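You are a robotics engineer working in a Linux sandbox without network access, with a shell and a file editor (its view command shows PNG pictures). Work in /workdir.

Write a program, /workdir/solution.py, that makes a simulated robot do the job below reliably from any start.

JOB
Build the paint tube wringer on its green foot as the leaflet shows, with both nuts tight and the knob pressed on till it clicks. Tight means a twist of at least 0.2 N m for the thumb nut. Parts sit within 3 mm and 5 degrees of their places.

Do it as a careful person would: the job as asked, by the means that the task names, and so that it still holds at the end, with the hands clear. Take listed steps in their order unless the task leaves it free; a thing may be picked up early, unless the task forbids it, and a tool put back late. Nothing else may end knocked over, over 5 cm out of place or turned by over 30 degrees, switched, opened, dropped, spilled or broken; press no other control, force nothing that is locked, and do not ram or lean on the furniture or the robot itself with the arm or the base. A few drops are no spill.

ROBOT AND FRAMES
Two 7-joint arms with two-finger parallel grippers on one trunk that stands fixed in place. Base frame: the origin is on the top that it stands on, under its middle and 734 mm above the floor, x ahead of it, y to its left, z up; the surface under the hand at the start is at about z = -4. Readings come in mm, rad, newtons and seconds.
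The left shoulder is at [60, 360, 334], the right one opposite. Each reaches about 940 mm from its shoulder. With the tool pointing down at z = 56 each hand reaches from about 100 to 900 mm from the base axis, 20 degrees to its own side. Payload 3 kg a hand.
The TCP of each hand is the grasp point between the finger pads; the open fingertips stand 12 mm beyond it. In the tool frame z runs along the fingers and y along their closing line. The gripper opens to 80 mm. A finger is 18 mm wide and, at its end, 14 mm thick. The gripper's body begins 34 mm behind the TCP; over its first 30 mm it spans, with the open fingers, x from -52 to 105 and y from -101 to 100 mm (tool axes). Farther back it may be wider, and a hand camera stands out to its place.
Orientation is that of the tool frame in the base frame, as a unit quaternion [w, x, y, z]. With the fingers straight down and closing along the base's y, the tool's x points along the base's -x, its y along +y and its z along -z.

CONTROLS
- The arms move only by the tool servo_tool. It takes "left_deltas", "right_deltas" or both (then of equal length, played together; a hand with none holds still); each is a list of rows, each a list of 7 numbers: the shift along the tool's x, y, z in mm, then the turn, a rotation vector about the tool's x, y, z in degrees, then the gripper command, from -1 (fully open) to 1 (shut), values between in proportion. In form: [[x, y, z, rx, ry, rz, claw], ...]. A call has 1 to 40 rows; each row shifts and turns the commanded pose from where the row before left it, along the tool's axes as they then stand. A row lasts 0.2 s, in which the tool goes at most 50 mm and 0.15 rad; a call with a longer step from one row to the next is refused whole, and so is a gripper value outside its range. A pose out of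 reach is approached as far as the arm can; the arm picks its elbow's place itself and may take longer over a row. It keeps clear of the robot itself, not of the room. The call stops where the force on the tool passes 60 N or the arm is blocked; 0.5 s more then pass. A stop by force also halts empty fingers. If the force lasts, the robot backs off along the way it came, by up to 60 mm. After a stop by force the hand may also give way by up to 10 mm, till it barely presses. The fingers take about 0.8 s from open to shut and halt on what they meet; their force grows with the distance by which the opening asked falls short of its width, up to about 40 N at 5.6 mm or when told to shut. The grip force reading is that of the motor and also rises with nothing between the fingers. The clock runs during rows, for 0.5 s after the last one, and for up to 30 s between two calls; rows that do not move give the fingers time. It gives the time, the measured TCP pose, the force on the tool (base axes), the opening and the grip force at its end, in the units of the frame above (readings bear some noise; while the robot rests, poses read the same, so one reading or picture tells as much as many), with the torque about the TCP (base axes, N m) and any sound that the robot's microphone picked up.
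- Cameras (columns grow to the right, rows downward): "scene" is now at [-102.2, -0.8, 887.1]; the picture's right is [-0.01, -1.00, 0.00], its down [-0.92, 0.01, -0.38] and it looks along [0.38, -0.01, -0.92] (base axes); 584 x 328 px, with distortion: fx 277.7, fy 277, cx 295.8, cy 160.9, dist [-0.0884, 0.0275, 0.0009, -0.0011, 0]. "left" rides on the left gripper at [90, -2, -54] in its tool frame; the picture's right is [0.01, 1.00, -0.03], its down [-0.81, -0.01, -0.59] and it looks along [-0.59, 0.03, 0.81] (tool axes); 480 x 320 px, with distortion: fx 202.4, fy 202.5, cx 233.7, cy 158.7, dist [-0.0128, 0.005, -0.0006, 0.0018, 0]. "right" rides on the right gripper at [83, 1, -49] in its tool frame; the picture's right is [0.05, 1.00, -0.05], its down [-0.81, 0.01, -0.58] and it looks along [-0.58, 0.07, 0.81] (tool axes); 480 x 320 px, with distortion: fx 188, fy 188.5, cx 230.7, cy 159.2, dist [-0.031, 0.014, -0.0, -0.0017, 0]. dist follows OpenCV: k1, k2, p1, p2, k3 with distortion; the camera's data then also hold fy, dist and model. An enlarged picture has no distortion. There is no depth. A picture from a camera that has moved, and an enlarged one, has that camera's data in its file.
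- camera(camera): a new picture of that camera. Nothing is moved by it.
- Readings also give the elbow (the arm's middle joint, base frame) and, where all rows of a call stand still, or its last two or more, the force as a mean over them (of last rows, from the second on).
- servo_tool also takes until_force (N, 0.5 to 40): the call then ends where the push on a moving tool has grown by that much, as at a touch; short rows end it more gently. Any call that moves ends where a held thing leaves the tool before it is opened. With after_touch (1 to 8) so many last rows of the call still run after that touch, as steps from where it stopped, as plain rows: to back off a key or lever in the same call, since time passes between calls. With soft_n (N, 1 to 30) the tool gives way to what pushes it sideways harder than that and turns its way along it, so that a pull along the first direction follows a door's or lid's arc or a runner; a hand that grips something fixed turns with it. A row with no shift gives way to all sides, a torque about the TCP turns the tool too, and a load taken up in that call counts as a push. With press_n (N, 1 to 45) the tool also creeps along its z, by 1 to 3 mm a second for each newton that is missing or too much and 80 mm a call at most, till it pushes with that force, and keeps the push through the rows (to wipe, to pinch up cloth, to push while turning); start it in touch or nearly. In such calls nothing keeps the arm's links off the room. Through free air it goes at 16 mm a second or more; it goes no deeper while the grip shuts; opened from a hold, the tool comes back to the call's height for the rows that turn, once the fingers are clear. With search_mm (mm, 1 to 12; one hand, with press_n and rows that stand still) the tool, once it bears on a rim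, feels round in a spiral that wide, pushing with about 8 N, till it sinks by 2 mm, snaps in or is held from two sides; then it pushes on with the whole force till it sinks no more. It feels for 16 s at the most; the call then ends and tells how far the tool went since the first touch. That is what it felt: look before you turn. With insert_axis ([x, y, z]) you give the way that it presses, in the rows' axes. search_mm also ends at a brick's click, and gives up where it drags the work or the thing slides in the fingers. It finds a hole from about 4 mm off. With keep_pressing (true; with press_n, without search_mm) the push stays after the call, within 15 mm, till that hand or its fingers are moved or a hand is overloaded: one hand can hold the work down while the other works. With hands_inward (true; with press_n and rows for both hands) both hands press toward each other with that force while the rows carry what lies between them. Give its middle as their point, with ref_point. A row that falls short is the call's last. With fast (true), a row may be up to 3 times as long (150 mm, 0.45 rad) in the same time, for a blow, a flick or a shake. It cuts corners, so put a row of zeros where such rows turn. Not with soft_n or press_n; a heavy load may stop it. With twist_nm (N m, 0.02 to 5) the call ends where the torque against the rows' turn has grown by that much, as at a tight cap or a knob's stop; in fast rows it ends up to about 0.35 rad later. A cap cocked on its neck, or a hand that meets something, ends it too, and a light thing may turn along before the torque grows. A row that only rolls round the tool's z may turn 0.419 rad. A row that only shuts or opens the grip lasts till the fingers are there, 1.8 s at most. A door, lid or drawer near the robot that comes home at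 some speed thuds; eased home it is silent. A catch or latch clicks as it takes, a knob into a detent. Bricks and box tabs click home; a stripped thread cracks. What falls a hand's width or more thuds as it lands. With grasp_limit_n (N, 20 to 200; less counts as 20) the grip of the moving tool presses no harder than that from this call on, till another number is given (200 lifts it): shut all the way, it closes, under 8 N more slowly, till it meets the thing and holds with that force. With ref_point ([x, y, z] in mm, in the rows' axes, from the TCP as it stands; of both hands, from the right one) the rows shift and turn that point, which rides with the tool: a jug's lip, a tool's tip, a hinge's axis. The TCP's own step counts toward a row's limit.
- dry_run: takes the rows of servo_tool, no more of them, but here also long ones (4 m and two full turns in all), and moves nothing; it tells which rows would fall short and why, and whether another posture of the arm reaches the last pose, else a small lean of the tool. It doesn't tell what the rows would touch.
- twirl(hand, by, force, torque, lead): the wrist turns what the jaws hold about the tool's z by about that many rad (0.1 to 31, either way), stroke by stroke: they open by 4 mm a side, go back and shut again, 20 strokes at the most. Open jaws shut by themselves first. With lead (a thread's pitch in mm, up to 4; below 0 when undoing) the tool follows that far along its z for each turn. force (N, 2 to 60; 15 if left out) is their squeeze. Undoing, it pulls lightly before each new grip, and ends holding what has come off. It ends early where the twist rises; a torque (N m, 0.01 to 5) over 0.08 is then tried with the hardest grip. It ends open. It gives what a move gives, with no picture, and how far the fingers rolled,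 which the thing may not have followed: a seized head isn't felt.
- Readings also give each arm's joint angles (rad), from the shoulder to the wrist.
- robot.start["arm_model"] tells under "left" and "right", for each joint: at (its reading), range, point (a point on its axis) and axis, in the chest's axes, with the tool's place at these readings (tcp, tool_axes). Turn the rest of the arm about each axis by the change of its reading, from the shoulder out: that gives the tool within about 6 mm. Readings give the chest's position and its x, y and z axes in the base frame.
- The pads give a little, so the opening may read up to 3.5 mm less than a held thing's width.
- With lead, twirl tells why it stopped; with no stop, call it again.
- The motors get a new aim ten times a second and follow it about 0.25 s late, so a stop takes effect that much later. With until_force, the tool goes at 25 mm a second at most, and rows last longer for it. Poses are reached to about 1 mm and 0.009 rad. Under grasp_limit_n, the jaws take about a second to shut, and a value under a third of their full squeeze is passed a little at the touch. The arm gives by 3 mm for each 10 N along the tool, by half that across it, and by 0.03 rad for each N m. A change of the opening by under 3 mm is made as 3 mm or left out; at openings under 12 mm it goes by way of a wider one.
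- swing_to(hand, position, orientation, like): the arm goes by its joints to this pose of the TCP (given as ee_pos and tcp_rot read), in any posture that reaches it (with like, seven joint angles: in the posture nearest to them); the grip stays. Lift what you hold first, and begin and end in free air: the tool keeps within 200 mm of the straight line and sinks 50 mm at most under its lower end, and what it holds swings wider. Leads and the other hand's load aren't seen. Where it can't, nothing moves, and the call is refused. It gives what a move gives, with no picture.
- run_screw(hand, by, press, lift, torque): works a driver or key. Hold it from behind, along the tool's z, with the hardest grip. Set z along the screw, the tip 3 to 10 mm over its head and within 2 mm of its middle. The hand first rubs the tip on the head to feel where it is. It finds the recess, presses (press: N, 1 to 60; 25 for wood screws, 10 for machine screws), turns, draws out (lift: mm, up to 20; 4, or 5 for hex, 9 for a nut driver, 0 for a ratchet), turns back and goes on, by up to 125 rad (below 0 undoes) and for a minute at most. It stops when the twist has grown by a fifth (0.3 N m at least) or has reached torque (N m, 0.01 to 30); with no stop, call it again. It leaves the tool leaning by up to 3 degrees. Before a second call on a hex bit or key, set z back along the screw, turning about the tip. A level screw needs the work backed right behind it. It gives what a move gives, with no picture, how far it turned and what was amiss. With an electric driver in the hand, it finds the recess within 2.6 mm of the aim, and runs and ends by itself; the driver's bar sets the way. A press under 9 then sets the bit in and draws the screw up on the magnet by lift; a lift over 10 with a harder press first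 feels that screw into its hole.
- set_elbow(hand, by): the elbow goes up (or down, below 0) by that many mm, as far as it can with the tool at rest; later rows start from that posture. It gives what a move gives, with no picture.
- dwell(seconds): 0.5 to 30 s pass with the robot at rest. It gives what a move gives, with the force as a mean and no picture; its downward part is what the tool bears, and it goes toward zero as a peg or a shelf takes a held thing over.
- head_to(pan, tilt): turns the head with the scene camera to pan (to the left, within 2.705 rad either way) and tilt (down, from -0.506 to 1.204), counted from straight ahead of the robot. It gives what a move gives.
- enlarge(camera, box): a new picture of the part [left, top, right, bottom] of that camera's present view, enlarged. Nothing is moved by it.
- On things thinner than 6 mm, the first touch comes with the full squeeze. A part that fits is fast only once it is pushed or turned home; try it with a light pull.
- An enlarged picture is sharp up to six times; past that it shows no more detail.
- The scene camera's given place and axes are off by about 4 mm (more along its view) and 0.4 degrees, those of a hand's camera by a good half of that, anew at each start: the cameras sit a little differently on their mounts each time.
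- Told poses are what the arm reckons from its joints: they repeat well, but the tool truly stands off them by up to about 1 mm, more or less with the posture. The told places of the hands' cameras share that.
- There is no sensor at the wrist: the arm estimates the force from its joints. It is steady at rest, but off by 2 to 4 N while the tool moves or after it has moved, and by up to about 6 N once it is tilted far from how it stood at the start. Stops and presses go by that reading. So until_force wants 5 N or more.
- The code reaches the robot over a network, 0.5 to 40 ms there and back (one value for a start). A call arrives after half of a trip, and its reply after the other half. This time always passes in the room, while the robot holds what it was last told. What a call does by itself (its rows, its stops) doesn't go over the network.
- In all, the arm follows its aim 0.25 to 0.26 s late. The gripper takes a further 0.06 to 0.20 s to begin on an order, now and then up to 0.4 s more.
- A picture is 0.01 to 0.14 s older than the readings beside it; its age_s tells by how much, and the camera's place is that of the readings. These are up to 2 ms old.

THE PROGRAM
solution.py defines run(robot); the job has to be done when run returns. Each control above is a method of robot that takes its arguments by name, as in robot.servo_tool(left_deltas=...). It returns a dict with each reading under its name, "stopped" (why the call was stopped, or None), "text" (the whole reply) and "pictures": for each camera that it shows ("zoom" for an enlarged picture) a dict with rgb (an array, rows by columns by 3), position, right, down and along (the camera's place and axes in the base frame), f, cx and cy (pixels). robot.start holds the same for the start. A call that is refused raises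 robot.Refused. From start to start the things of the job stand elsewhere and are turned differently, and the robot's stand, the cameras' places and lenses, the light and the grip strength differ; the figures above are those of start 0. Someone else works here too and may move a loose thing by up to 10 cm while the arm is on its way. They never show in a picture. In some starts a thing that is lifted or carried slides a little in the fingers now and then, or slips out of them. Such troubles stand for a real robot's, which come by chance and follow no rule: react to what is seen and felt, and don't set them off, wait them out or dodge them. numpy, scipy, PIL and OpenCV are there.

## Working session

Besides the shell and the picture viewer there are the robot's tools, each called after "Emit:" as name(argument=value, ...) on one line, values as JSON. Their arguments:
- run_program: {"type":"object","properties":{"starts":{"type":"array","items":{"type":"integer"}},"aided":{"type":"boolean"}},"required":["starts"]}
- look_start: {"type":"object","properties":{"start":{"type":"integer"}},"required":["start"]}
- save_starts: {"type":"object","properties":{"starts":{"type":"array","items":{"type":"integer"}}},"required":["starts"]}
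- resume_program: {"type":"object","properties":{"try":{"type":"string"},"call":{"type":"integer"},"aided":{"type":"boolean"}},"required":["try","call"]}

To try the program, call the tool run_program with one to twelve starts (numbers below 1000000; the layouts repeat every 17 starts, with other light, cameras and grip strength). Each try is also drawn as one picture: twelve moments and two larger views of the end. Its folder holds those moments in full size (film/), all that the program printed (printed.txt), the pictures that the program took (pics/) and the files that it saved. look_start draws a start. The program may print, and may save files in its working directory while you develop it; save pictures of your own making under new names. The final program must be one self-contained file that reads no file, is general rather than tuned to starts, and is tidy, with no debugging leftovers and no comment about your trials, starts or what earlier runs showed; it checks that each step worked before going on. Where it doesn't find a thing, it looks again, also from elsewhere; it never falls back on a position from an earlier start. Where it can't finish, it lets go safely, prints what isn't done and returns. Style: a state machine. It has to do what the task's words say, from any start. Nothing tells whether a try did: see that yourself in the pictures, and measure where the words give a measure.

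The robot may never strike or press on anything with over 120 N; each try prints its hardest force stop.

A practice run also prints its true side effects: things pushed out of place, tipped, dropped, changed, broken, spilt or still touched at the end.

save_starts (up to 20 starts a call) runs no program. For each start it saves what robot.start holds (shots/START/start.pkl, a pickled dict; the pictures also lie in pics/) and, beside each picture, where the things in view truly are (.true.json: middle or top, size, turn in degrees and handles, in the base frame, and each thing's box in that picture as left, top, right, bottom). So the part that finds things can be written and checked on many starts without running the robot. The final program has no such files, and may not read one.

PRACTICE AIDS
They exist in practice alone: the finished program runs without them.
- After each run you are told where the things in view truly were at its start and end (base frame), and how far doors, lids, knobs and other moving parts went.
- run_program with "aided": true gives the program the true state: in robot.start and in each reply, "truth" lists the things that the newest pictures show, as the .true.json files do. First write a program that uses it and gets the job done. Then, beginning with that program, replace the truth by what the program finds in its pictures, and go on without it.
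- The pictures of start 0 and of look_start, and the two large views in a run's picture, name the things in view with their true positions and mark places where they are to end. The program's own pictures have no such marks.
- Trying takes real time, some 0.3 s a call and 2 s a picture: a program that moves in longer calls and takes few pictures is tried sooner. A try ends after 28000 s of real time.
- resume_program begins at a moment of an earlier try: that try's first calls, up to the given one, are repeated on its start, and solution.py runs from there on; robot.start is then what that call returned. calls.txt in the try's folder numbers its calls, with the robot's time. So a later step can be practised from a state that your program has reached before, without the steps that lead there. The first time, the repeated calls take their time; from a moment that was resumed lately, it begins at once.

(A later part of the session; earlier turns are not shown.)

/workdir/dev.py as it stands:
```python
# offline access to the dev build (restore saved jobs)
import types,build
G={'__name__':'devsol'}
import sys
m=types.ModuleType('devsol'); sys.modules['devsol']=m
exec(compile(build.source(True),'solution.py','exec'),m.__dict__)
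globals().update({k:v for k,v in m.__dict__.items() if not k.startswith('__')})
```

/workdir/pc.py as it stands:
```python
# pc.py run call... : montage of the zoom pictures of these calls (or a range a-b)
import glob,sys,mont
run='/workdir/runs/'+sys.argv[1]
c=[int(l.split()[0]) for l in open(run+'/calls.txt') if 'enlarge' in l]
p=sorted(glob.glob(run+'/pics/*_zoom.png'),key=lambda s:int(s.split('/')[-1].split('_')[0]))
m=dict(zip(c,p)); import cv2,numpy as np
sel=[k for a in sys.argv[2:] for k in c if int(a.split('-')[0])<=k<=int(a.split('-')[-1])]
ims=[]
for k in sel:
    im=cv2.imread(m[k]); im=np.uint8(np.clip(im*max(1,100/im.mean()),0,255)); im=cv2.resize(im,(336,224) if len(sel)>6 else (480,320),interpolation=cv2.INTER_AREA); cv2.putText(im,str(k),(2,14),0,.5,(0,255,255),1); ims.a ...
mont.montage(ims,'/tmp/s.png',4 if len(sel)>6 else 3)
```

View /tmp/s.png

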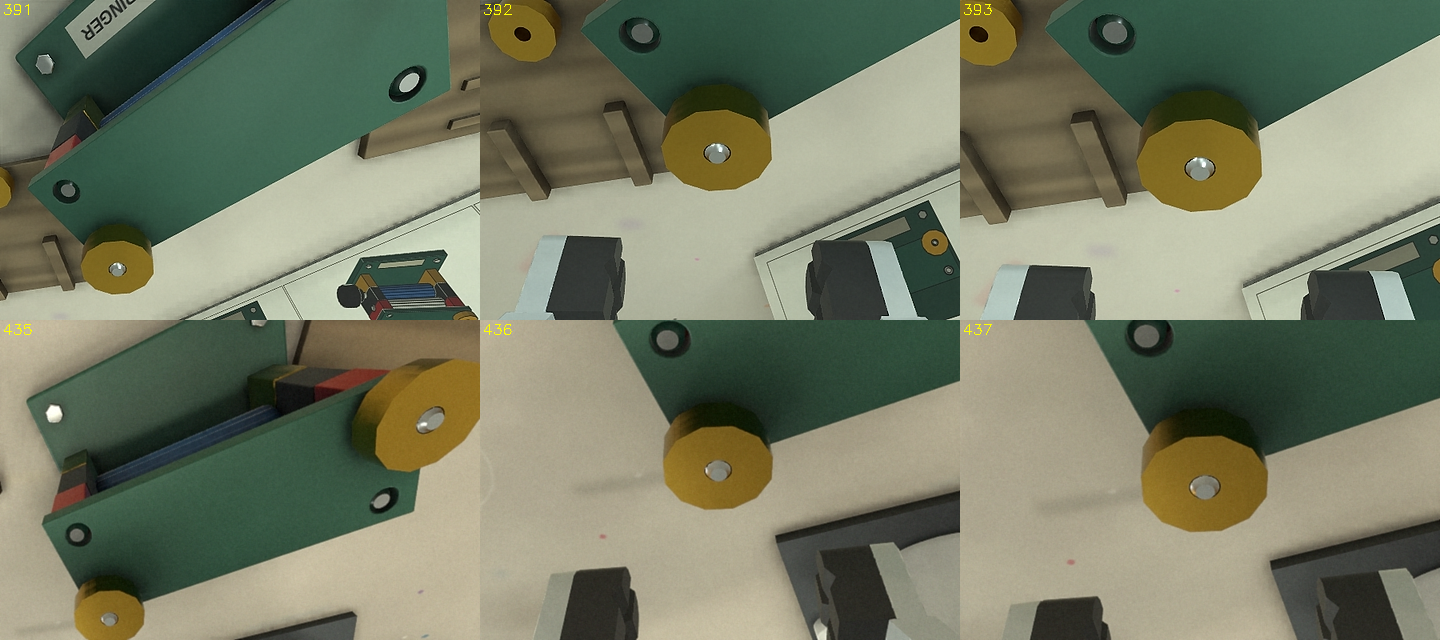

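Emit:
run_program(starts=[216,217,218,219,220,223,224,234,235,3402,5103,8514])

```text
start 216: the program ran to its end; ended at 865 s after 448 calls; force stops 0; side effects: none; picture: runs/047_start216/film.png
truly, at the start (base frame, mm): brass saddle middle [212.0, -73.0, 10.0], turned 101.0 degrees; brass saddle middle [97.0, -122.0, 10.0], turned -167.0 degrees; spacer block middle [63.0, 151.0, 10.0], turned -39.0 degrees; spacer block middle [228.0, -350.0, 10.0], turned -48.0 degrees; top block middle [415.0, 120.0, 5.0], turned -117.0 degrees; top block middle [156.0, -163.0, 5.0], turned 23.0 degrees; drive roller middle [449.0, -269.0, 17.0], turned 23.0 degrees; top roller middle [398.0, -304.0, 17.0], turned -157.0 degrees; bridge plate middle [288.0, 165.0, 17.0], turned 97.0 degrees; thumb nut middle [347.0, -325.0, 2.0], turned -36.0 degrees; thumb nut middle [471.0, -38.0, 2.0], turned -133.0 degrees; winding knob middle [302.0, 256.0, 23.0], turned 4.0 degrees; leaflet middle [611.0, 11.0, 122.0], turned -85.0 degrees; roller board middle [426.0, -291.0, 1.0], turned 113.0 degrees
truly, at the end (base frame, mm): brass saddle middle [352.0, -91.0, 21.0], turned 96.0 degrees; spacer block middle [352.0, -92.0, 50.0], turned -84.0 degrees; top block middle [352.0, -92.0, 74.0], turned -84.0 degrees; drive roller middle [348.0, -53.0, 35.0], turned -174.0 degrees; top roller middle [347.0, -42.0, 64.0], turned -174.0 degrees; bridge plate middle [346.0, -42.0, 87.0], turned 96.0 degrees; thumb nut middle [327.0, 5.0, 98.0], turned 146.0 degrees; thumb nut middle [366.0, -90.0, 98.0], turned 84.0 degrees; winding knob middle [354.0, -119.0, 35.0], turned 6.0 degrees; ledge middle [290.0, 686.0, 11.0], turned -68.0 degrees
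The wringer is built.

start 217: the program ran to its end; ended at 920 s after 446 calls; force stops 0; side effects: none; picture: runs/047_start217/film.png
truly, at the start (base frame, mm): brass saddle middle [160.0, 145.0, 8.0], turned 17.0 degrees; brass saddle middle [427.0, 22.0, 8.0], turned -58.0 degrees; spacer block middle [233.0, 282.0, 8.0], turned 38.0 degrees; spacer block middle [136.0, -202.0, 8.0], turned -113.0 degrees; top block middle [281.0, 229.0, 2.0], turned -88.0 degrees; top block middle [206.0, 108.0, 2.0], turned 16.0 degrees; drive roller middle [351.0, 392.0, 15.0], turned 158.0 degrees; top roller middle [415.0, 380.0, 15.0], turned 158.0 degrees; bridge plate middle [388.0, -160.0, 13.0], turned -118.0 degrees; thumb nut middle [164.0, 27.0, -1.0], turned 99.0 degrees; thumb nut middle [548.0, -244.0, -1.0], turned 100.0 degrees; winding knob middle [317.0, -238.0, 21.0], turned 152.0 degrees; leaflet middle [601.0, 141.0, 130.0], turned -88.0 degrees; roller board middle [385.0, 392.0, -3.0], turned -112.0 degrees; head rail middle [364.0, 691.0, -2.0], turned 2.0 degrees; bridge board middle [347.0, -176.0, 0.0], turned -118.0 degrees
truly, at the end (base frame, mm): brass saddle middle [315.0, 184.0, 21.0], turned -88.0 degrees; brass saddle middle [320.0, 74.0, 21.0], turned -88.0 degrees; spacer block middle [315.0, 185.0, 53.0], turned 92.0 degrees; spacer block middle [320.0, 74.0, 53.0], turned 93.0 degrees; drive roller middle [318.0, 117.0, 36.0], turned -178.0 degrees; top roller middle [317.0, 130.0, 68.0], turned -178.0 degrees; bridge plate middle [317.0, 129.0, 95.0], turned -88.0 degrees; thumb nut middle [299.0, 184.0, 106.0], turned 118.0 degrees; thumb nut middle [335.0, 74.0, 106.0], turned -40.0 degrees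; winding knob middle [321.0, 43.0, 36.0], turned 2.0 degrees
The wringer is built.

start 218: the program ran to its end; ended at 3536 s after 2315 calls; force stops 1, the hardest at 91 N; side effects: none; picture: runs/047_start218/film.png
truly, at the start (base frame, mm): brass saddle middle [129.0, 167.0, 9.0], turned -120.0 degrees; brass saddle middle [216.0, 4.0, 9.0], turned -92.0 degrees; spacer block middle [198.0, 429.0, 9.0], turned 141.0 degrees; spacer block middle [280.0, -263.0, 9.0], turned -132.0 degrees; top block middle [383.0, 220.0, 4.0], turned 37.0 degrees; top block middle [270.0, 45.0, 4.0], turned -87.0 degrees; drive roller middle [328.0, -106.0, 15.0], turned 166.0 degrees; top roller middle [387.0, -107.0, 15.0], turned -14.0 degrees; bridge plate middle [330.0, 468.0, 16.0], turned 78.0 degrees; thumb nut middle [125.0, -152.0, 1.0], turned 44.0 degrees; thumb nut middle [132.0, -90.0, 1.0], turned 157.0 degrees; winding knob middle [306.0, 366.0, 23.0], turned -178.0 degrees; leaflet middle [525.0, 208.0, 126.0], turned -90.0 degrees; roller board middle [359.0, -100.0, -1.0], turned -104.0 degrees
truly, at the end (base frame, mm): brass saddle middle [268.0, 222.0, 22.0], turned -89.0 degrees; brass saddle middle [270.0, 112.0, 22.0], turned -89.0 degrees; spacer block middle [280.0, -263.0, 9.0], turned -132.0 degrees; top block middle [383.0, 220.0, 4.0], turned 37.0 degrees; top block middle [270.0, 45.0, 4.0], turned -87.0 degrees; drive roller middle [328.0, -106.0, 15.0], turned 166.0 degrees; top roller middle [387.0, -107.0, 15.0], turned -14.0 degrees; bridge plate middle [330.0, 468.0, 16.0], turned 78.0 degrees; thumb nut middle [125.0, -152.0, 1.0], turned 44.0 degrees; thumb nut middle [132.0, -90.0, 1.0], turned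 157.0 degrees; winding knob middle [306.0, 366.0, 23.0], turned -178.0 degrees
Hitch: the brass saddle needs another grasp.
Hitch: the brass saddle slipped out of the fingers.
Hitch: the left brass saddle is not fast in its place.
Hitch: the jaws missed the brass saddle.
Hitch: the brass saddle needs another grasp.
Hitch: no hand can get at the brass saddle.
Hitch: no drive roller is to be found.
Hitch: no drive roller is to be found.
Hitch: no drive roller is to be found.
Hitch: no drive roller is to be found.
Not done: drive roller, right spacer block, left spacer block, top roller, right top block, left top block, bridge plate, right thumb nut, left thumb nut, knob

start 219: the program ran to its end; ended at 887 s after 435 calls; force stops 0; side effects: none; picture: runs/047_start219/film.png
truly, at the start (base frame, mm): brass saddle middle [372.0, -318.0, 12.0], turned 88.0 degrees; brass saddle middle [134.0, 179.0, 12.0], turned -26.0 degrees; spacer block middle [406.0, 198.0, 12.0], turned -127.0 degrees; spacer block middle [238.0, -260.0, 12.0], turned -159.0 degrees; top block middle [421.0, 109.0, 7.0], turned 61.0 degrees; top block middle [285.0, 272.0, 7.0], turned 108.0 degrees; drive roller middle [349.0, 326.0, 19.0], turned 3.0 degrees; top roller middle [413.0, 342.0, 19.0], turned 3.0 degrees; bridge plate middle [480.0, -97.0, 20.0], turned -109.0 degrees; thumb nut middle [375.0, -17.0, 4.0], turned -42.0 degrees; thumb nut middle [463.0, 50.0, 4.0], turned -64.0 degrees; winding knob middle [482.0, -221.0, 26.0], turned -162.0 degrees; leaflet middle [605.0, 130.0, 125.0], turned -83.0 degrees; bridge board middle [459.0, -154.0, 6.0], turned -72.0 degrees; roller board middle [381.0, 340.0, 2.0], turned -87.0 degrees
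truly, at the end (base frame, mm): brass saddle middle [331.0, 142.0, 24.0], turned -84.0 degrees; spacer block middle [343.0, 34.0, 56.0], turned -84.0 degrees; spacer block middle [333.0, 142.0, 56.0], turned 96.0 degrees; top block middle [332.0, 142.0, 82.0], turned 96.0 degrees; drive roller middle [338.0, 77.0, 40.0], turned -174.0 degrees; top roller middle [338.0, 88.0, 71.0], turned 5.0 degrees; bridge plate middle [338.0, 88.0, 96.0], turned -85.0 degrees; thumb nut middle [316.0, 140.0, 108.0], turned 21.0 degrees; thumb nut middle [358.0, 36.0, 108.0], turned -45.0 degrees; winding knob middle [346.0, 5.0, 40.0], turned 6.0 degrees; steel cup middle [247.0, 584.0, 13.0], turned -96.0 degrees
The wringer is built.

start 220: the program ran to its end; ended at 1013 s after 509 calls; force stops 0; side effects: none; picture: runs/047_start220/film.png
truly, at the start (base frame, mm): brass saddle middle [164.0, -117.0, 15.0], turned -120.0 degrees; brass saddle middle [211.0, 73.0, 15.0], turned -32.0 degrees; spacer block middle [324.0, 316.0, 15.0], turned 64.0 degrees; spacer block middle [246.0, -4.0, 15.0], turned 76.0 degrees; top block middle [322.0, 263.0, 10.0], turned -88.0 degrees; top block middle [170.0, 15.0, 10.0], turned 174.0 degrees; drive roller middle [420.0, 241.0, 21.0], turned -7.0 degrees; top roller middle [486.0, 245.0, 21.0], turned -7.0 degrees; bridge plate middle [381.0, -269.0, 22.0], turned -111.0 degrees; thumb nut middle [390.0, -108.0, 7.0], turned 30.0 degrees; thumb nut middle [481.0, 112.0, 7.0], turned 28.0 degrees; winding knob middle [393.0, -375.0, 29.0], turned 28.0 degrees; leaflet middle [622.0, -25.0, 125.0], turned -96.0 degrees; roller board middle [454.0, 248.0, 5.0], turned -97.0 degrees
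truly, at the end (base frame, mm): brass saddle middle [333.0, -46.0, 28.0], turned -97.0 degrees; spacer block middle [334.0, -46.0, 60.0], turned 83.0 degrees; top block middle [334.0, -46.0, 87.0], turned 83.0 degrees; drive roller middle [339.0, -3.0, 44.0], turned -7.0 degrees; top roller middle [341.0, 9.0, 76.0], turned 173.0 degrees; bridge plate middle [340.0, 9.0, 102.0], turned -96.0 degrees; thumb nut middle [330.0, 65.0, 113.0], turned -178.0 degrees; thumb nut middle [350.0, -48.0, 113.0], turned -25.0 degrees; winding knob middle [330.0, -77.0, 44.0], turned 173.0 degrees; steel cup middle [357.0, 605.0, 15.0], turned -103.0 degrees; steel cup middle [343.0, 488.0, 15.0], turned -91.0 degrees
Hitch: the right spacer block is not fast in its place.
Hitch: the thumb nut has moved.
Hitch: the thumb nut is not where it was.
Hitch: the arm did not go the planned way.
Hitch: the arm did not go the planned way.
The wringer is built.

start 223: the program ran to its end; ended at 1020 s after 494 calls; force stops 0; side effects: none; picture: runs/047_start223/film.png
truly, at the start (base frame, mm): brass saddle middle [269.0, -284.0, 4.0], turned 151.0 degrees; brass saddle middle [180.0, -293.0, 4.0], turned -136.0 degrees; spacer block middle [389.0, -296.0, 4.0], turned 30.0 degrees; spacer block middle [380.0, -529.0, 4.0], turned 86.0 degrees; top block middle [38.0, -749.0, -1.0], turned -100.0 degrees; drive roller middle [318.0, -148.0, 11.0], turned 25.0 degrees; top roller middle [365.0, -113.0, 11.0], turned 25.0 degrees; bridge plate middle [320.0, -706.0, 11.0], turned -71.0 degrees; thumb nut middle [304.0, -353.0, -3.0], turned 107.0 degrees; thumb nut middle [448.0, -695.0, -3.0], turned 22.0 degrees; winding knob middle [321.0, -815.0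, 17.0], turned 123.0 degrees; head rail middle [420.0, 43.0, -4.0], turned -29.0 degrees; leaflet middle [592.0, -469.0, 118.0], turned -93.0 degrees; roller board middle [340.0, -126.0, -4.0], turned -65.0 degrees; bridge board middle [305.0, -751.0, -1.0], turned -71.0 degrees
truly, at the end (base frame, mm): brass saddle middle [306.0, -502.0, 15.0], turned 87.0 degrees; spacer block middle [306.0, -502.0, 44.0], turned -93.0 degrees; top block middle [306.0, -503.0, 67.0], turned -93.0 degrees; drive roller middle [308.0, -465.0, 29.0], turned 177.0 degrees; top roller middle [308.0, -454.0, 57.0], turned 177.0 degrees; bridge plate middle [309.0, -454.0, 80.0], turned 87.0 degrees; thumb nut middle [320.0, -503.0, 91.0], turned 179.0 degrees; winding knob middle [304.0, -530.0, 29.0], turned -3.0 degrees; easel base middle [379.0, 524.0, 7.0], turned -93.0 degrees
The wringer is built.

start 224: the program ran to its end; ended at 939 s after 481 calls; force stops 0; side effects: none; picture: runs/047_start224/film.png
truly, at the start (base frame, mm): brass saddle middle [276.0, -212.0, 10.0], turned 147.0 degrees; brass saddle middle [147.0, -75.0, 10.0], turned -119.0 degrees; spacer block middle [429.0, -281.0, 10.0], turned -110.0 degrees; spacer block middle [233.0, -603.0, 10.0], turned 74.0 degrees; top block middle [520.0, -482.0, 4.0], turned 13.0 degrees; top block middle [184.0, -32.0, 4.0], turned 106.0 degrees; drive roller middle [397.0, -143.0, 17.0], turned 37.0 degrees; top roller middle [455.0, -146.0, 17.0], turned 165.0 degrees; bridge plate middle [432.0, -499.0, 15.0], turned 98.0 degrees; thumb nut middle [533.0, -705.0, 1.0], turned 159.0 degrees; thumb nut middle [338.0, -460.0, 9.0], turned 98.0 degrees; winding knob middle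 [342.0, -594.0, 23.0], turned 160.0 degrees; bridge board middle [370.0, -522.0, 2.0], turned -110.0 degrees; leaflet middle [628.0, -259.0, 118.0], turned -85.0 degrees; roller board middle [428.0, -139.0, 0.0], turned -105.0 degrees
truly, at the end (base frame, mm): brass saddle middle [349.0, -378.0, 22.0], turned -86.0 degrees; brass saddle middle [341.0, -269.0, 22.0], turned -86.0 degrees; spacer block middle [340.0, -268.0, 54.0], turned -86.0 degrees; spacer block middle [348.0, -378.0, 54.0], turned 94.0 degrees; top block middle [349.0, -378.0, 81.0], turned 94.0 degrees; drive roller middle [346.0, -335.0, 38.0], turned -176.0 degrees; top roller middle [344.0, -325.0, 70.0], turned -176.0 degrees; bridge plate middle [345.0, -323.0, 95.0], turned 94.0 degrees; thumb nut middle [325.0, -270.0, 107.0], turned 1.0 degrees; winding knob middle [351.0, -409.0, 38.0], turned 4.0 degrees; easel base middle [292.0, 656.0, 11.0], turned -86.0 degrees
Hitch: the brass saddle needs another grasp.
The wringer is built.

start 234: the program ran to its end; ended at 943 s after 452 calls; force stops 0; side effects: none; picture: runs/047_start234/film.png
truly, at the start (base frame, mm): brass saddle middle [160.0, 145.0, 8.0], turned 17.0 degrees; brass saddle middle [427.0, 22.0, 8.0], turned -58.0 degrees; spacer block middle [233.0, 282.0, 8.0], turned 38.0 degrees; spacer block middle [136.0, -202.0, 8.0], turned -113.0 degrees; top block middle [281.0, 229.0, 2.0], turned -88.0 degrees; top block middle [206.0, 108.0, 2.0], turned 16.0 degrees; drive roller middle [351.0, 392.0, 15.0], turned 158.0 degrees; top roller middle [415.0, 380.0, 15.0], turned 158.0 degrees; bridge plate middle [388.0, -160.0, 13.0], turned -118.0 degrees; thumb nut middle [164.0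, 27.0, -1.0], turned 99.0 degrees; thumb nut middle [548.0, -244.0, -1.0], turned 100.0 degrees; winding knob middle [317.0, -238.0, 21.0], turned 152.0 degrees; leaflet middle [600.0, 141.0, 130.0], turned -88.0 degrees; roller board middle [385.0, 393.0, -3.0], turned -112.0 degrees
truly, at the end (base frame, mm): brass saddle middle [320.0, 74.0, 21.0], turned -87.0 degrees; spacer block middle [320.0, 74.0, 53.0], turned 92.0 degrees; top block middle [319.0, 73.0, 80.0], turned 92.0 degrees; drive roller middle [318.0, 117.0, 36.0], turned -178.0 degrees; top roller middle [317.0, 130.0, 68.0], turned -178.0 degrees; bridge plate middle [317.0, 129.0, 95.0], turned -88.0 degrees; thumb nut middle [299.0, 184.0, 106.0], turned 93.0 degrees; thumb nut middle [335.0, 74.0, 106.0], turned 176.0 degrees; winding knob middle [321.0, 43.0, 36.0], turned 2.0 degrees
Hitch: the arm did not go the planned way.
The wringer is built.

start 235: the program ran to its end; ended at 884 s after 506 calls; force stops 0; side effects: none; picture: runs/047_start235/film.png
truly, at the start (base frame, mm): brass saddle middle [129.0, 168.0, 9.0], turned -120.0 degrees; brass saddle middle [216.0, 4.0, 9.0], turned -92.0 degrees; spacer block middle [280.0, -263.0, 9.0], turned -132.0 degrees; top block middle [382.0, 220.0, 4.0], turned 37.0 degrees; top block middle [270.0, 45.0, 4.0], turned -87.0 degrees; drive roller middle [328.0, -105.0, 15.0], turned 166.0 degrees; top roller middle [387.0, -107.0, 15.0], turned -14.0 degrees; bridge plate middle [330.0, 469.0, 16.0], turned 78.0 degrees; thumb nut middle [126.0, -152.0, 1.0], turned 44.0 degrees; thumb nut middle [132.0, -90.0, 1.0], turned 157.0 degrees; winding knob middle [306.0, 366.0, 23.0], turned -178.0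 degrees; leaflet middle [525.0, 208.0, 126.0], turned -90.0 degrees; roller board middle [359.0, -100.0, -1.0], turned -104.0 degrees
truly, at the end (base frame, mm): brass saddle middle [267.0, 222.0, 22.0], turned -89.0 degrees; brass saddle middle [269.0, 112.0, 22.0], turned -90.0 degrees; spacer block middle [280.0, -263.0, 9.0], turned -132.0 degrees; top block middle [382.0, 220.0, 4.0], turned 37.0 degrees; top block middle [270.0, 45.0, 4.0], turned -87.0 degrees; drive roller middle [328.0, -105.0, 15.0], turned 166.0 degrees; top roller middle [387.0, -107.0, 15.0], turned -14.0 degrees; bridge plate middle [330.0, 469.0, 16.0], turned 78.0 degrees; thumb nut middle [126.0, -152.0, 1.0], turned 44.0 degrees; thumb nut middle [132.0, -90.0, 1.0], turned 157.0 degrees; winding knob middle [306.0, 366.0, 23.0], turned -178.0 degrees
Hitch: the left brass saddle is not fast in its place.
Hitch: the brass saddle needs another grasp.
Hitch: no hand can get at the brass saddle.
Hitch: the left brass saddle is not fast in its place.
Hitch: the brass saddle needs another grasp.
Hitch: the brass saddle needs another grasp.
Hitch: the brass saddle is not where it was.
Hitch: the left brass saddle is not fast in its place.
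Hitch: the brass saddle needs another grasp.
Hitch: the brass saddle is not where it was.
Hitch: the left brass saddle is not fast in its place.
Hitch: the brass saddle needs another grasp.
Hitch: the left brass saddle is not fast in its place.
Hitch: the brass saddle needs another grasp.
Hitch: the left brass saddle is not fast in its place.
Hitch: the brass saddle needs another grasp.
Hitch: the left brass saddle is not fast in its place.
Hitch: the brass saddle needs another grasp.
Hitch: the left brass saddle is not fast in its place.
Hitch: the brass saddle needs another grasp.
Hitch: no hand can get at the brass saddle.
Hitch: the left brass saddle is not fast in its place.
Hitch: the brass saddle needs another grasp.
Not done: left brass saddle, drive roller, right spacer block, left spacer block, top roller, right top block, left top block, bridge plate, right thumb nut, left thumb nut, knob

start 3402: the program ran to its end; ended at 1049 s after 499 calls; force stops 0; side effects: none; picture: runs/047_start3402/film.png
truly, at the start (base frame, mm): brass saddle middle [269.0, -284.0, 4.0], turned 151.0 degrees; brass saddle middle [180.0, -293.0, 4.0], turned -136.0 degrees; spacer block middle [389.0, -296.0, 4.0], turned 30.0 degrees; spacer block middle [380.0, -529.0, 4.0], turned 86.0 degrees; drive roller middle [318.0, -148.0, 11.0], turned 25.0 degrees; top roller middle [365.0, -113.0, 11.0], turned 25.0 degrees; bridge plate middle [320.0, -706.0, 11.0], turned -71.0 degrees; thumb nut middle [304.0, -353.0, -3.0], turned 107.0 degrees; thumb nut middle [448.0, -695.0, -3.0], turned 22.0 degrees; winding knob middle [321.0, -815.0, 17.0], turned 123.0 degrees; leaflet middle [592.0, -469.0, 118.0], turned -93.0 degrees; head rail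 middle [420.0, 43.0, -4.0], turned -29.0 degrees; roller board middle [340.0, -126.0, -4.0], turned -65.0 degrees; steel cup middle [277.0, 77.0, 4.0], turned -79.0 degrees
truly, at the end (base frame, mm): brass saddle middle [306.0, -502.0, 15.0], turned 87.0 degrees; spacer block middle [306.0, -502.0, 44.0], turned -93.0 degrees; spacer block middle [311.0, -405.0, 44.0], turned 87.0 degrees; top block middle [306.0, -503.0, 67.0], turned 87.0 degrees; drive roller middle [308.0, -464.0, 29.0], turned 177.0 degrees; top roller middle [308.0, -454.0, 57.0], turned 177.0 degrees; bridge plate middle [308.0, -454.0, 80.0], turned 87.0 degrees; thumb nut middle [320.0, -503.0, 91.0], turned 151.0 degrees; winding knob middle [304.0, -529.0, 29.0], turned -3.0 degrees; easel base middle [379.0, 524.0, 7.0], turned -93.0 degrees
Hitch: the fingers did not come round the brass saddle.
The wringer is built.

start 5103: the program ran to its end; ended at 1011 s after 557 calls; force stops 0; side effects: none; picture: runs/047_start5103/film.png
truly, at the start (base frame, mm): brass saddle middle [276.0, -212.0, 10.0], turned 147.0 degrees; brass saddle middle [147.0, -75.0, 10.0], turned -119.0 degrees; spacer block middle [429.0, -281.0, 10.0], turned -110.0 degrees; top block middle [520.0, -482.0, 4.0], turned 13.0 degrees; top block middle [184.0, -32.0, 4.0], turned 106.0 degrees; drive roller middle [397.0, -143.0, 17.0], turned 37.0 degrees; top roller middle [455.0, -146.0, 17.0], turned 165.0 degrees; bridge plate middle [432.0, -499.0, 15.0], turned 98.0 degrees; thumb nut middle [533.0, -705.0, 1.0], turned 159.0 degrees; thumb nut middle [338.0, -460.0, 9.0], turned 98.0 degrees; winding knob middle [342.0, -594.0, 23.0], turned 160.0 degrees; bridge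 board middle [370.0, -522.0, 2.0], turned -110.0 degrees; roller board middle [428.0, -139.0, 0.0], turned -105.0 degrees; leaflet middle [628.0, -259.0, 118.0], turned -85.0 degrees; head rail middle [408.0, 247.0, 0.0], turned 45.0 degrees; steel cup middle [247.0, 160.0, 8.0], turned -128.0 degrees
truly, at the end (base frame, mm): brass saddle middle [348.0, -377.0, 22.0], turned 94.0 degrees; brass saddle middle [340.0, -269.0, 22.0], turned 95.0 degrees; spacer block middle [340.0, -268.0, 54.0], turned -86.0 degrees; spacer block middle [349.0, -378.0, 54.0], turned 94.0 degrees; top block middle [349.0, -378.0, 81.0], turned 94.0 degrees; top block middle [340.0, -268.0, 81.0], turned 94.0 degrees; drive roller middle [345.0, -335.0, 38.0], turned -175.0 degrees; top roller middle [345.0, -324.0, 70.0], turned -176.0 degrees; bridge plate middle [345.0, -324.0, 95.0], turned -86.0 degrees; thumb nut middle [325.0, -270.0, 107.0], turned 83.0 degrees; winding knob middle [351.0, -408.0, 38.0], turned 5.0 degrees; easel base middle [292.0, 656.0, 11.0], turned -86.0 degrees
Hitch: the thumb nut slipped out of the fingers.
Hitch: the knob has to be taken anew.
Hitch: no hand can get at the knob.
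The wringer is built.

start 8514: the program ran to its end; ended at 1105 s after 588 calls; force stops 0; side effects: none; picture: runs/047_start8514/film.png
truly, at the start (base frame, mm): brass saddle middle [129.0, 168.0, 9.0], turned -120.0 degrees; brass saddle middle [216.0, 4.0, 9.0], turned -92.0 degrees; spacer block middle [280.0, -263.0, 9.0], turned -132.0 degrees; top block middle [382.0, 220.0, 4.0], turned 37.0 degrees; top block middle [270.0, 45.0, 4.0], turned -87.0 degrees; drive roller middle [328.0, -105.0, 15.0], turned 166.0 degrees; top roller middle [387.0, -107.0, 15.0], turned -14.0 degrees; bridge plate middle [330.0, 469.0, 16.0], turned 78.0 degrees; thumb nut middle [126.0, -152.0, 1.0], turned 44.0 degrees; thumb nut middle [132.0, -90.0, 1.0], turned 157.0 degrees; winding knob middle [306.0, 366.0, 23.0], turned -178.0 degrees; leaflet middle [525.0, 208.0, 126.0], turned -90.0 degrees; roller board middle [359.0, -100.0, -1.0], turned -104.0 degrees
truly, at the end (base frame, mm): brass saddle middle [268.0, 222.0, 22.0], turned -89.0 degrees; brass saddle middle [269.0, 113.0, 22.0], turned -89.0 degrees; spacer block middle [268.0, 222.0, 54.0], turned -89.0 degrees; spacer block middle [270.0, 113.0, 54.0], turned 91.0 degrees; drive roller middle [269.0, 156.0, 37.0], turned 1.0 degrees; bridge plate middle [269.0, 168.0, 95.0], turned -89.0 degrees; thumb nut middle [252.0, 222.0, 107.0], turned 169.0 degrees; thumb nut middle [285.0, 113.0, 107.0], turned -68.0 degrees; winding knob middle [270.0, 83.0, 37.0], turned 1.0 degrees
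Hitch: the brass saddle needs another grasp.
Hitch: the spacer block slipped out of the fingers.
Hitch: the thumb nut is not where it was.
Hitch: the thumb nut slipped out of the fingers.
Hitch: the knob needs another grasp.
The wringer is built.
```

```bash
cd /workdir; md5sum solution.py final_044.py; cat offl.py; cat notes.py; awk '{printf "%s:%s ", $1, substr($4,1,5)} END{print ""}' runs/047_start235/calls.txt | cut -c1-2600
```

```text
5f598bd811cd20ac8703aa1f0e1213d9  solution.py
5f598bd811cd20ac8703aa1f0e1213d9  final_044.py
# views from a run's pics (by call number), using a job pickle of the same start for the camera errors
import glob,json
from notes import *
def views_of(run,job):
    run='/workdir/runs/'+run
    c=[int(l.split()[0]) for l in open(run+'/calls.txt') if 'enlarge' in l]
    p=sorted(glob.glob(run+'/pics/*_zoom.png'),key=lambda s:int(s.split('/')[-1].split('_')[0])); m=dict(zip(c,p))
    def view(k,cam):
        d=json.load(open(m[k][:-3]+'json')); d['rgb']=cv2.imread(m[k])[...,::-1].copy()
        P=told_pose(d); return View(d,P@cam.error)
    return view
from dev import *
import dev, pickle, glob
def load_note(p):
    d=pickle.load(open(p,'rb')); vs=[]
    for v in d['views']:
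        w=View(dict(rgb=cv2.imdecode(v['png'],1),f=v['f'],cx=v['cx'],cy=v['cy']),v['pose'])
        w.blockers=[Ball(*P[:3,3],h[0]) if b else Solid(P,h,r) for b,P,h,r in v['blockers']]; vs.append(w)
    d['views']=vs; d['thing']=Thing(eval(d['kind']),d['pose'],d['scale']); return d
def draw(view,shape=None,pose=None,k=2):
    im=np.uint8(np.clip(view.rgb[...,::-1]*max(1,110/view.rgb.mean()),0,255)); im=cv2.resize(im,None,fx=k,fy=k,interpolation=cv2.INTER_CUBIC)
    if shape is not None:
        _,px,n=view.trace(shape,pose)
        if len(px):
            near=max(0.9,0.25*view.pixels_per_mm(pose[:3,3])); o,s=view.edges_across(px,n,math.ceil(near)); g=np.minimum(2*(s*(abs(o)<near)).max(1),1)
            for u,gg in zip(px,g): cv2.circle(im,tuple(np.round(((u+.5)*k-.5)*8).astype(int).tolist()),int(5*k),(0,255,0) if gg>.5 else (0,0,255),-1,cv2.LINE_AA,3)
    return im
def sheet(ims,cols,out='/tmp/s.png'):
    h=max(i.shape[0] for i in ims); w=max(i.shape[1] for i in ims); S=np.zeros((h*math.ceil(len(ims)/cols),w*cols,3),np.uint8)
    for k,i in enumerate(ims): S[k//cols*h:k//cols*h+i.shape[0],k%cols*w:k%cols*w+i.shape[1]]=i
    cv2.imwrite(out,S)
1:head_ 2:camer 3:servo 4:swing 5:dwell 6:enlar 7:enlar 8:servo 9:swing 10:dwell 11:enlar 12:enlar 13:enlar 14:enlar 15:enlar 16:swing 17:servo 18:enlar 19:swing 20:swing 21:swing 22:servo 23:enlar 24:swing 25:swing 26:swing 27:swing 28:swing 29:swing 30:servo 31:enlar 32:swing 33:swing 34:enlar 35:enlar 36:enlar 37:enlar 38:enlar 39:enlar 40:enlar 41:enlar 42:enlar 43:enlar 44:enlar 45:enlar 46:enlar 47:enlar 48:enlar 49:enlar 50:enlar 51:enlar 52:enlar 53:enlar 54:enlar 55:swing 56:servo 57:enlar 58:enlar 59:enlar 60:enlar 61:swing 62:swing 63:swing 64:servo 65:enlar 66:enlar 67:enlar 68:servo 69:enlar 70:servo 71:servo 72:servo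 73:servo 74:enlar 75:swing 76:swing 77:dwell 78:enlar 79:enlar 80:enlar 81:servo 82:servo 83:servo 84:servo 85:enlar 86:servo 87:servo 88:enlar 89:enlar 90:enlar 91:swing 92:swing 93:servo 94:enlar 95:enlar 96:servo 97:servo 98:enlar 99:servo 100:servo 101:servo 102:servo 103:enlar 104:swing 105:swing 106:dwell 107:enlar 108:enlar 109:enlar 110:servo 111:servo 112:servo 113:servo 114:enlar 115:servo 116:servo 117:enlar 118:enlar 119:enlar 120:dwell 121:swing 122:swing 123:swing 124:swing 125:servo 126:enlar 127:enlar 128:enlar 129:dwell 130:swing 131:servo 132:enlar 133:enlar 134:dwell 135:swing 136:swing 137:swing 138:swing 139:swing 140:servo 141:enlar 142:enlar 143:enlar 144:servo 145:enlar 146:servo 147:servo 148:servo 149:enlar 150:servo 151:dwell 152:enlar 153:enlar 154:enlar 155:servo 156:servo 157:servo 158:servo 159:enlar 160:servo 161:servo 162:enlar 163:enlar 164:enlar 165:dwell 166:servo 167:servo 168:enlar 169:enlar 170:enlar 171:dwell 172:swing 173:swing 174:swing 175:swing 176:swing 177:swing 178:servo 179:enlar 180:enlar 181:dwell 182:swing 183:servo 184:enlar 185:enlar 186:enlar 187:dwell 188:swing 189:enlar 190:enlar 191:enlar 192:enlar 193:swing 194:swing 195:servo 196:enlar 197:enlar 198:swing 199:servo 200:enlar 201:enlar 202:enlar 203:servo 204:enlar 205:servo 206:servo 207:servo 208:servo 209:enlar 210:swing 211:dwell 212:enlar 213:enlar 214:enlar 215:servo 216:servo 217:servo 218:servo 219:enlar 220:servo 221:servo 222:enlar 223:enlar 224:enlar 225:dwell 226:servo 227:servo 228:enlar 229:enlar 230:dwell 231:swing 232:swing 233:swing 234:swing 235:swing 236:swing 237:servo 238:enlar 239:enlar 240:enlar 241:enlar 242:dwell 243:swing 244:swing 245:swing 246:swing 247:enlar 248:enlar 249:enlar 250:enlar 251:swing 252:swing 253:servo 254:enlar 255:enlar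 256:swing 257:servo 258:enlar 259:enlar 260:enlar 261:servo 262:enlar 263:servo 264:servo 265:servo 266:servo 267:enlar 268:swing 269:dwell 270:enlar 271:enla
```

View /workdir/runs/047_start218/film.png

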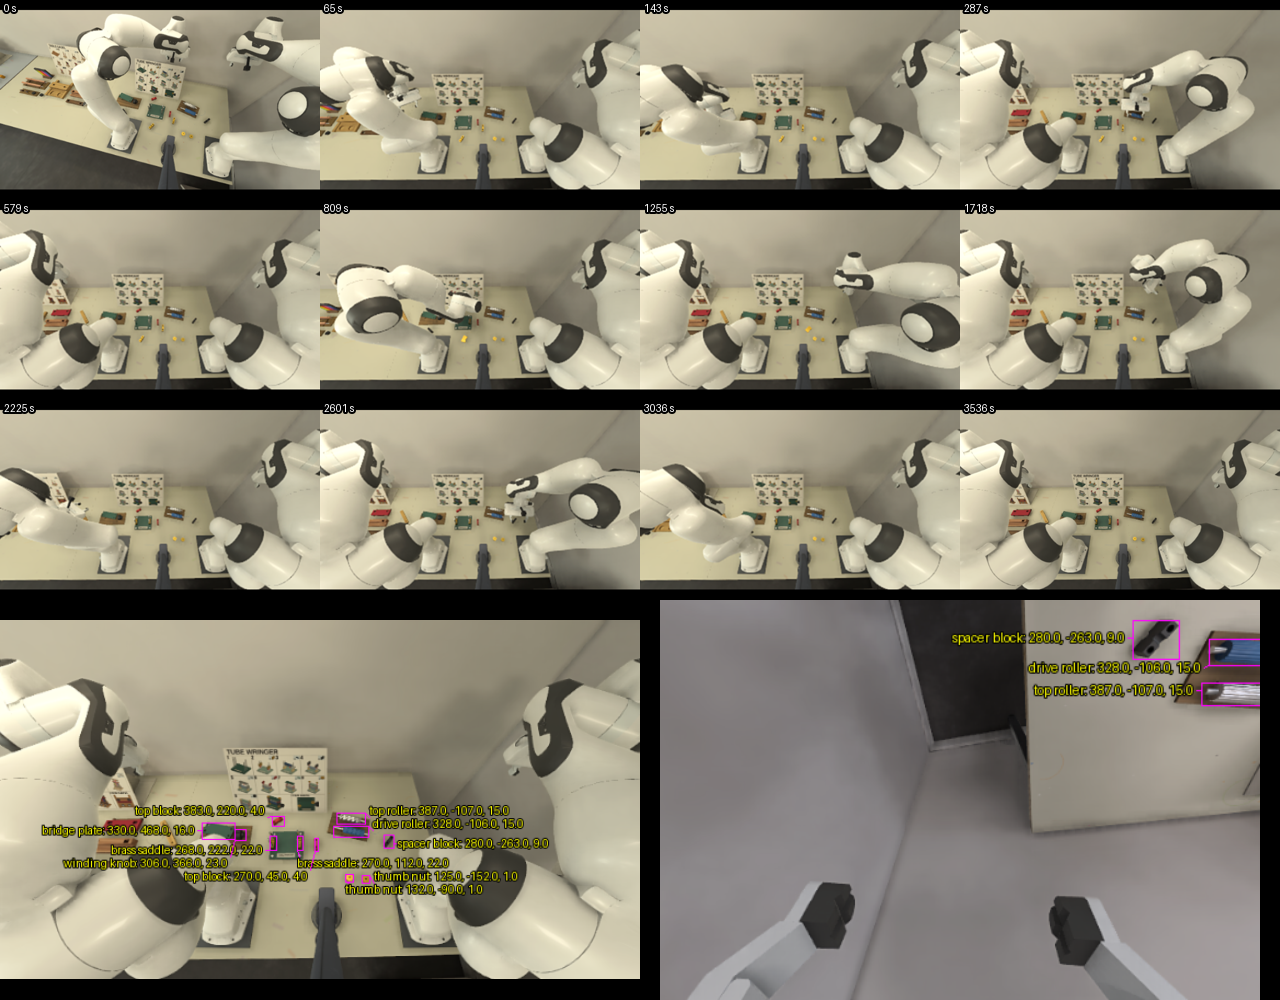

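```bash
cd /workdir; awk '{printf "%s:%s ", $1, substr($4,1,2)} END{print ""}' runs/047_start218/calls.txt | cut -c1-1900; python3 - 047_start218 33-62 < pc.py; cp /tmp/s.png /tmp/a.png; python3 - 047_start235 107-133 159-170 < pc.py; cp /tmp/s.png /tmp/b.png
```

```text
1:he 2:ca 3:se 4:sw 5:sw 6:dw 7:en 8:en 9:se 10:sw 11:dw 12:en 13:en 14:en 15:en 16:en 17:sw 18:se 19:en 20:sw 21:sw 22:sw 23:se 24:en 25:sw 26:sw 27:sw 28:sw 29:sw 30:sw 31:se 32:en 33:sw 34:sw 35:sw 36:en 37:en 38:en 39:en 40:en 41:en 42:en 43:en 44:en 45:en 46:en 47:en 48:en 49:en 50:en 51:en 52:en 53:en 54:en 55:en 56:en 57:en 58:sw 59:se 60:en 61:en 62:en 63:sw 64:sw 65:sw 66:se 67:en 68:sw 69:se 70:en 71:sw 72:se 73:en 74:sw 75:sw 76:sw 77:sw 78:se 79:en 80:en 81:en 82:sw 83:sw 84:sw 85:sw 86:se 87:en 88:sw 89:se 90:en 91:sw 92:sw 93:sw 94:sw 95:se 96:en 97:en 98:en 99:sw 100:se 101:en 102:en 103:sw 104:sw 105:sw 106:se 107:en 108:en 109:sw 110:sw 111:sw 112:se 113:en 114:sw 115:se 116:en 117:en 118:en 119:sw 120:sw 121:se 122:en 123:sw 124:sw 125:se 126:en 127:sw 128:sw 129:se 130:en 131:sw 132:se 133:en 134:sw 135:se 136:en 137:sw 138:sw 139:sw 140:sw 141:se 142:en 143:en 144:sw 145:sw 146:sw 147:sw 148:sw 149:sw 150:se 151:en 152:sw 153:sw 154:sw 155:sw 156:sw 157:sw 158:se 159:en 160:en 161:sw 162:sw 163:sw 164:se 165:en 166:en 167:en 168:en 169:en 170:sw 171:sw 172:se 173:en 174:sw 175:sw 176:sw 177:se 178:en 179:en 180:sw 181:sw 182:sw 183:se 184:en 185:en 186:sw 187:sw 188:sw 189:se 190:en 191:en 192:sw 193:se 194:en 195:sw 196:sw 197:sw 198:sw 199:se 200:en 201:en 202:en 203:en 204:en 205:en 206:sw 207:sw 208:sw 209:se 210:en 211:en 212:en 213:sw 214:se 215:en 216:en 217:sw 218:sw 219:sw 220:se 221:en 222:sw 223:sw 224:sw 225:se 226:en 227:en 228:sw 229:sw 230:sw 231:sw 232:sw 233:sw 234:se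 235:en 236:sw 237:sw 238:sw 239:sw 240:se 241:en 242:sw 243:sw 244:se 245:en 246:sw 247:se 248:en 249:sw 250:se 251:en 252:sw 253:sw 254:sw 255:sw 256:se 257:en 258:en 259:sw 260:sw 261:sw 262:se 263:en 264:sw 265:sw 266:sw 267:sw 268:sw 269:se 270:en 271:en 272:sw 273:sw 274:sw 275:sw 276:sw 277:sw 278:sw 279:sw 280:sw 281:se 282:en 283:en 284:en 285:sw 286:sw 287:sw
```

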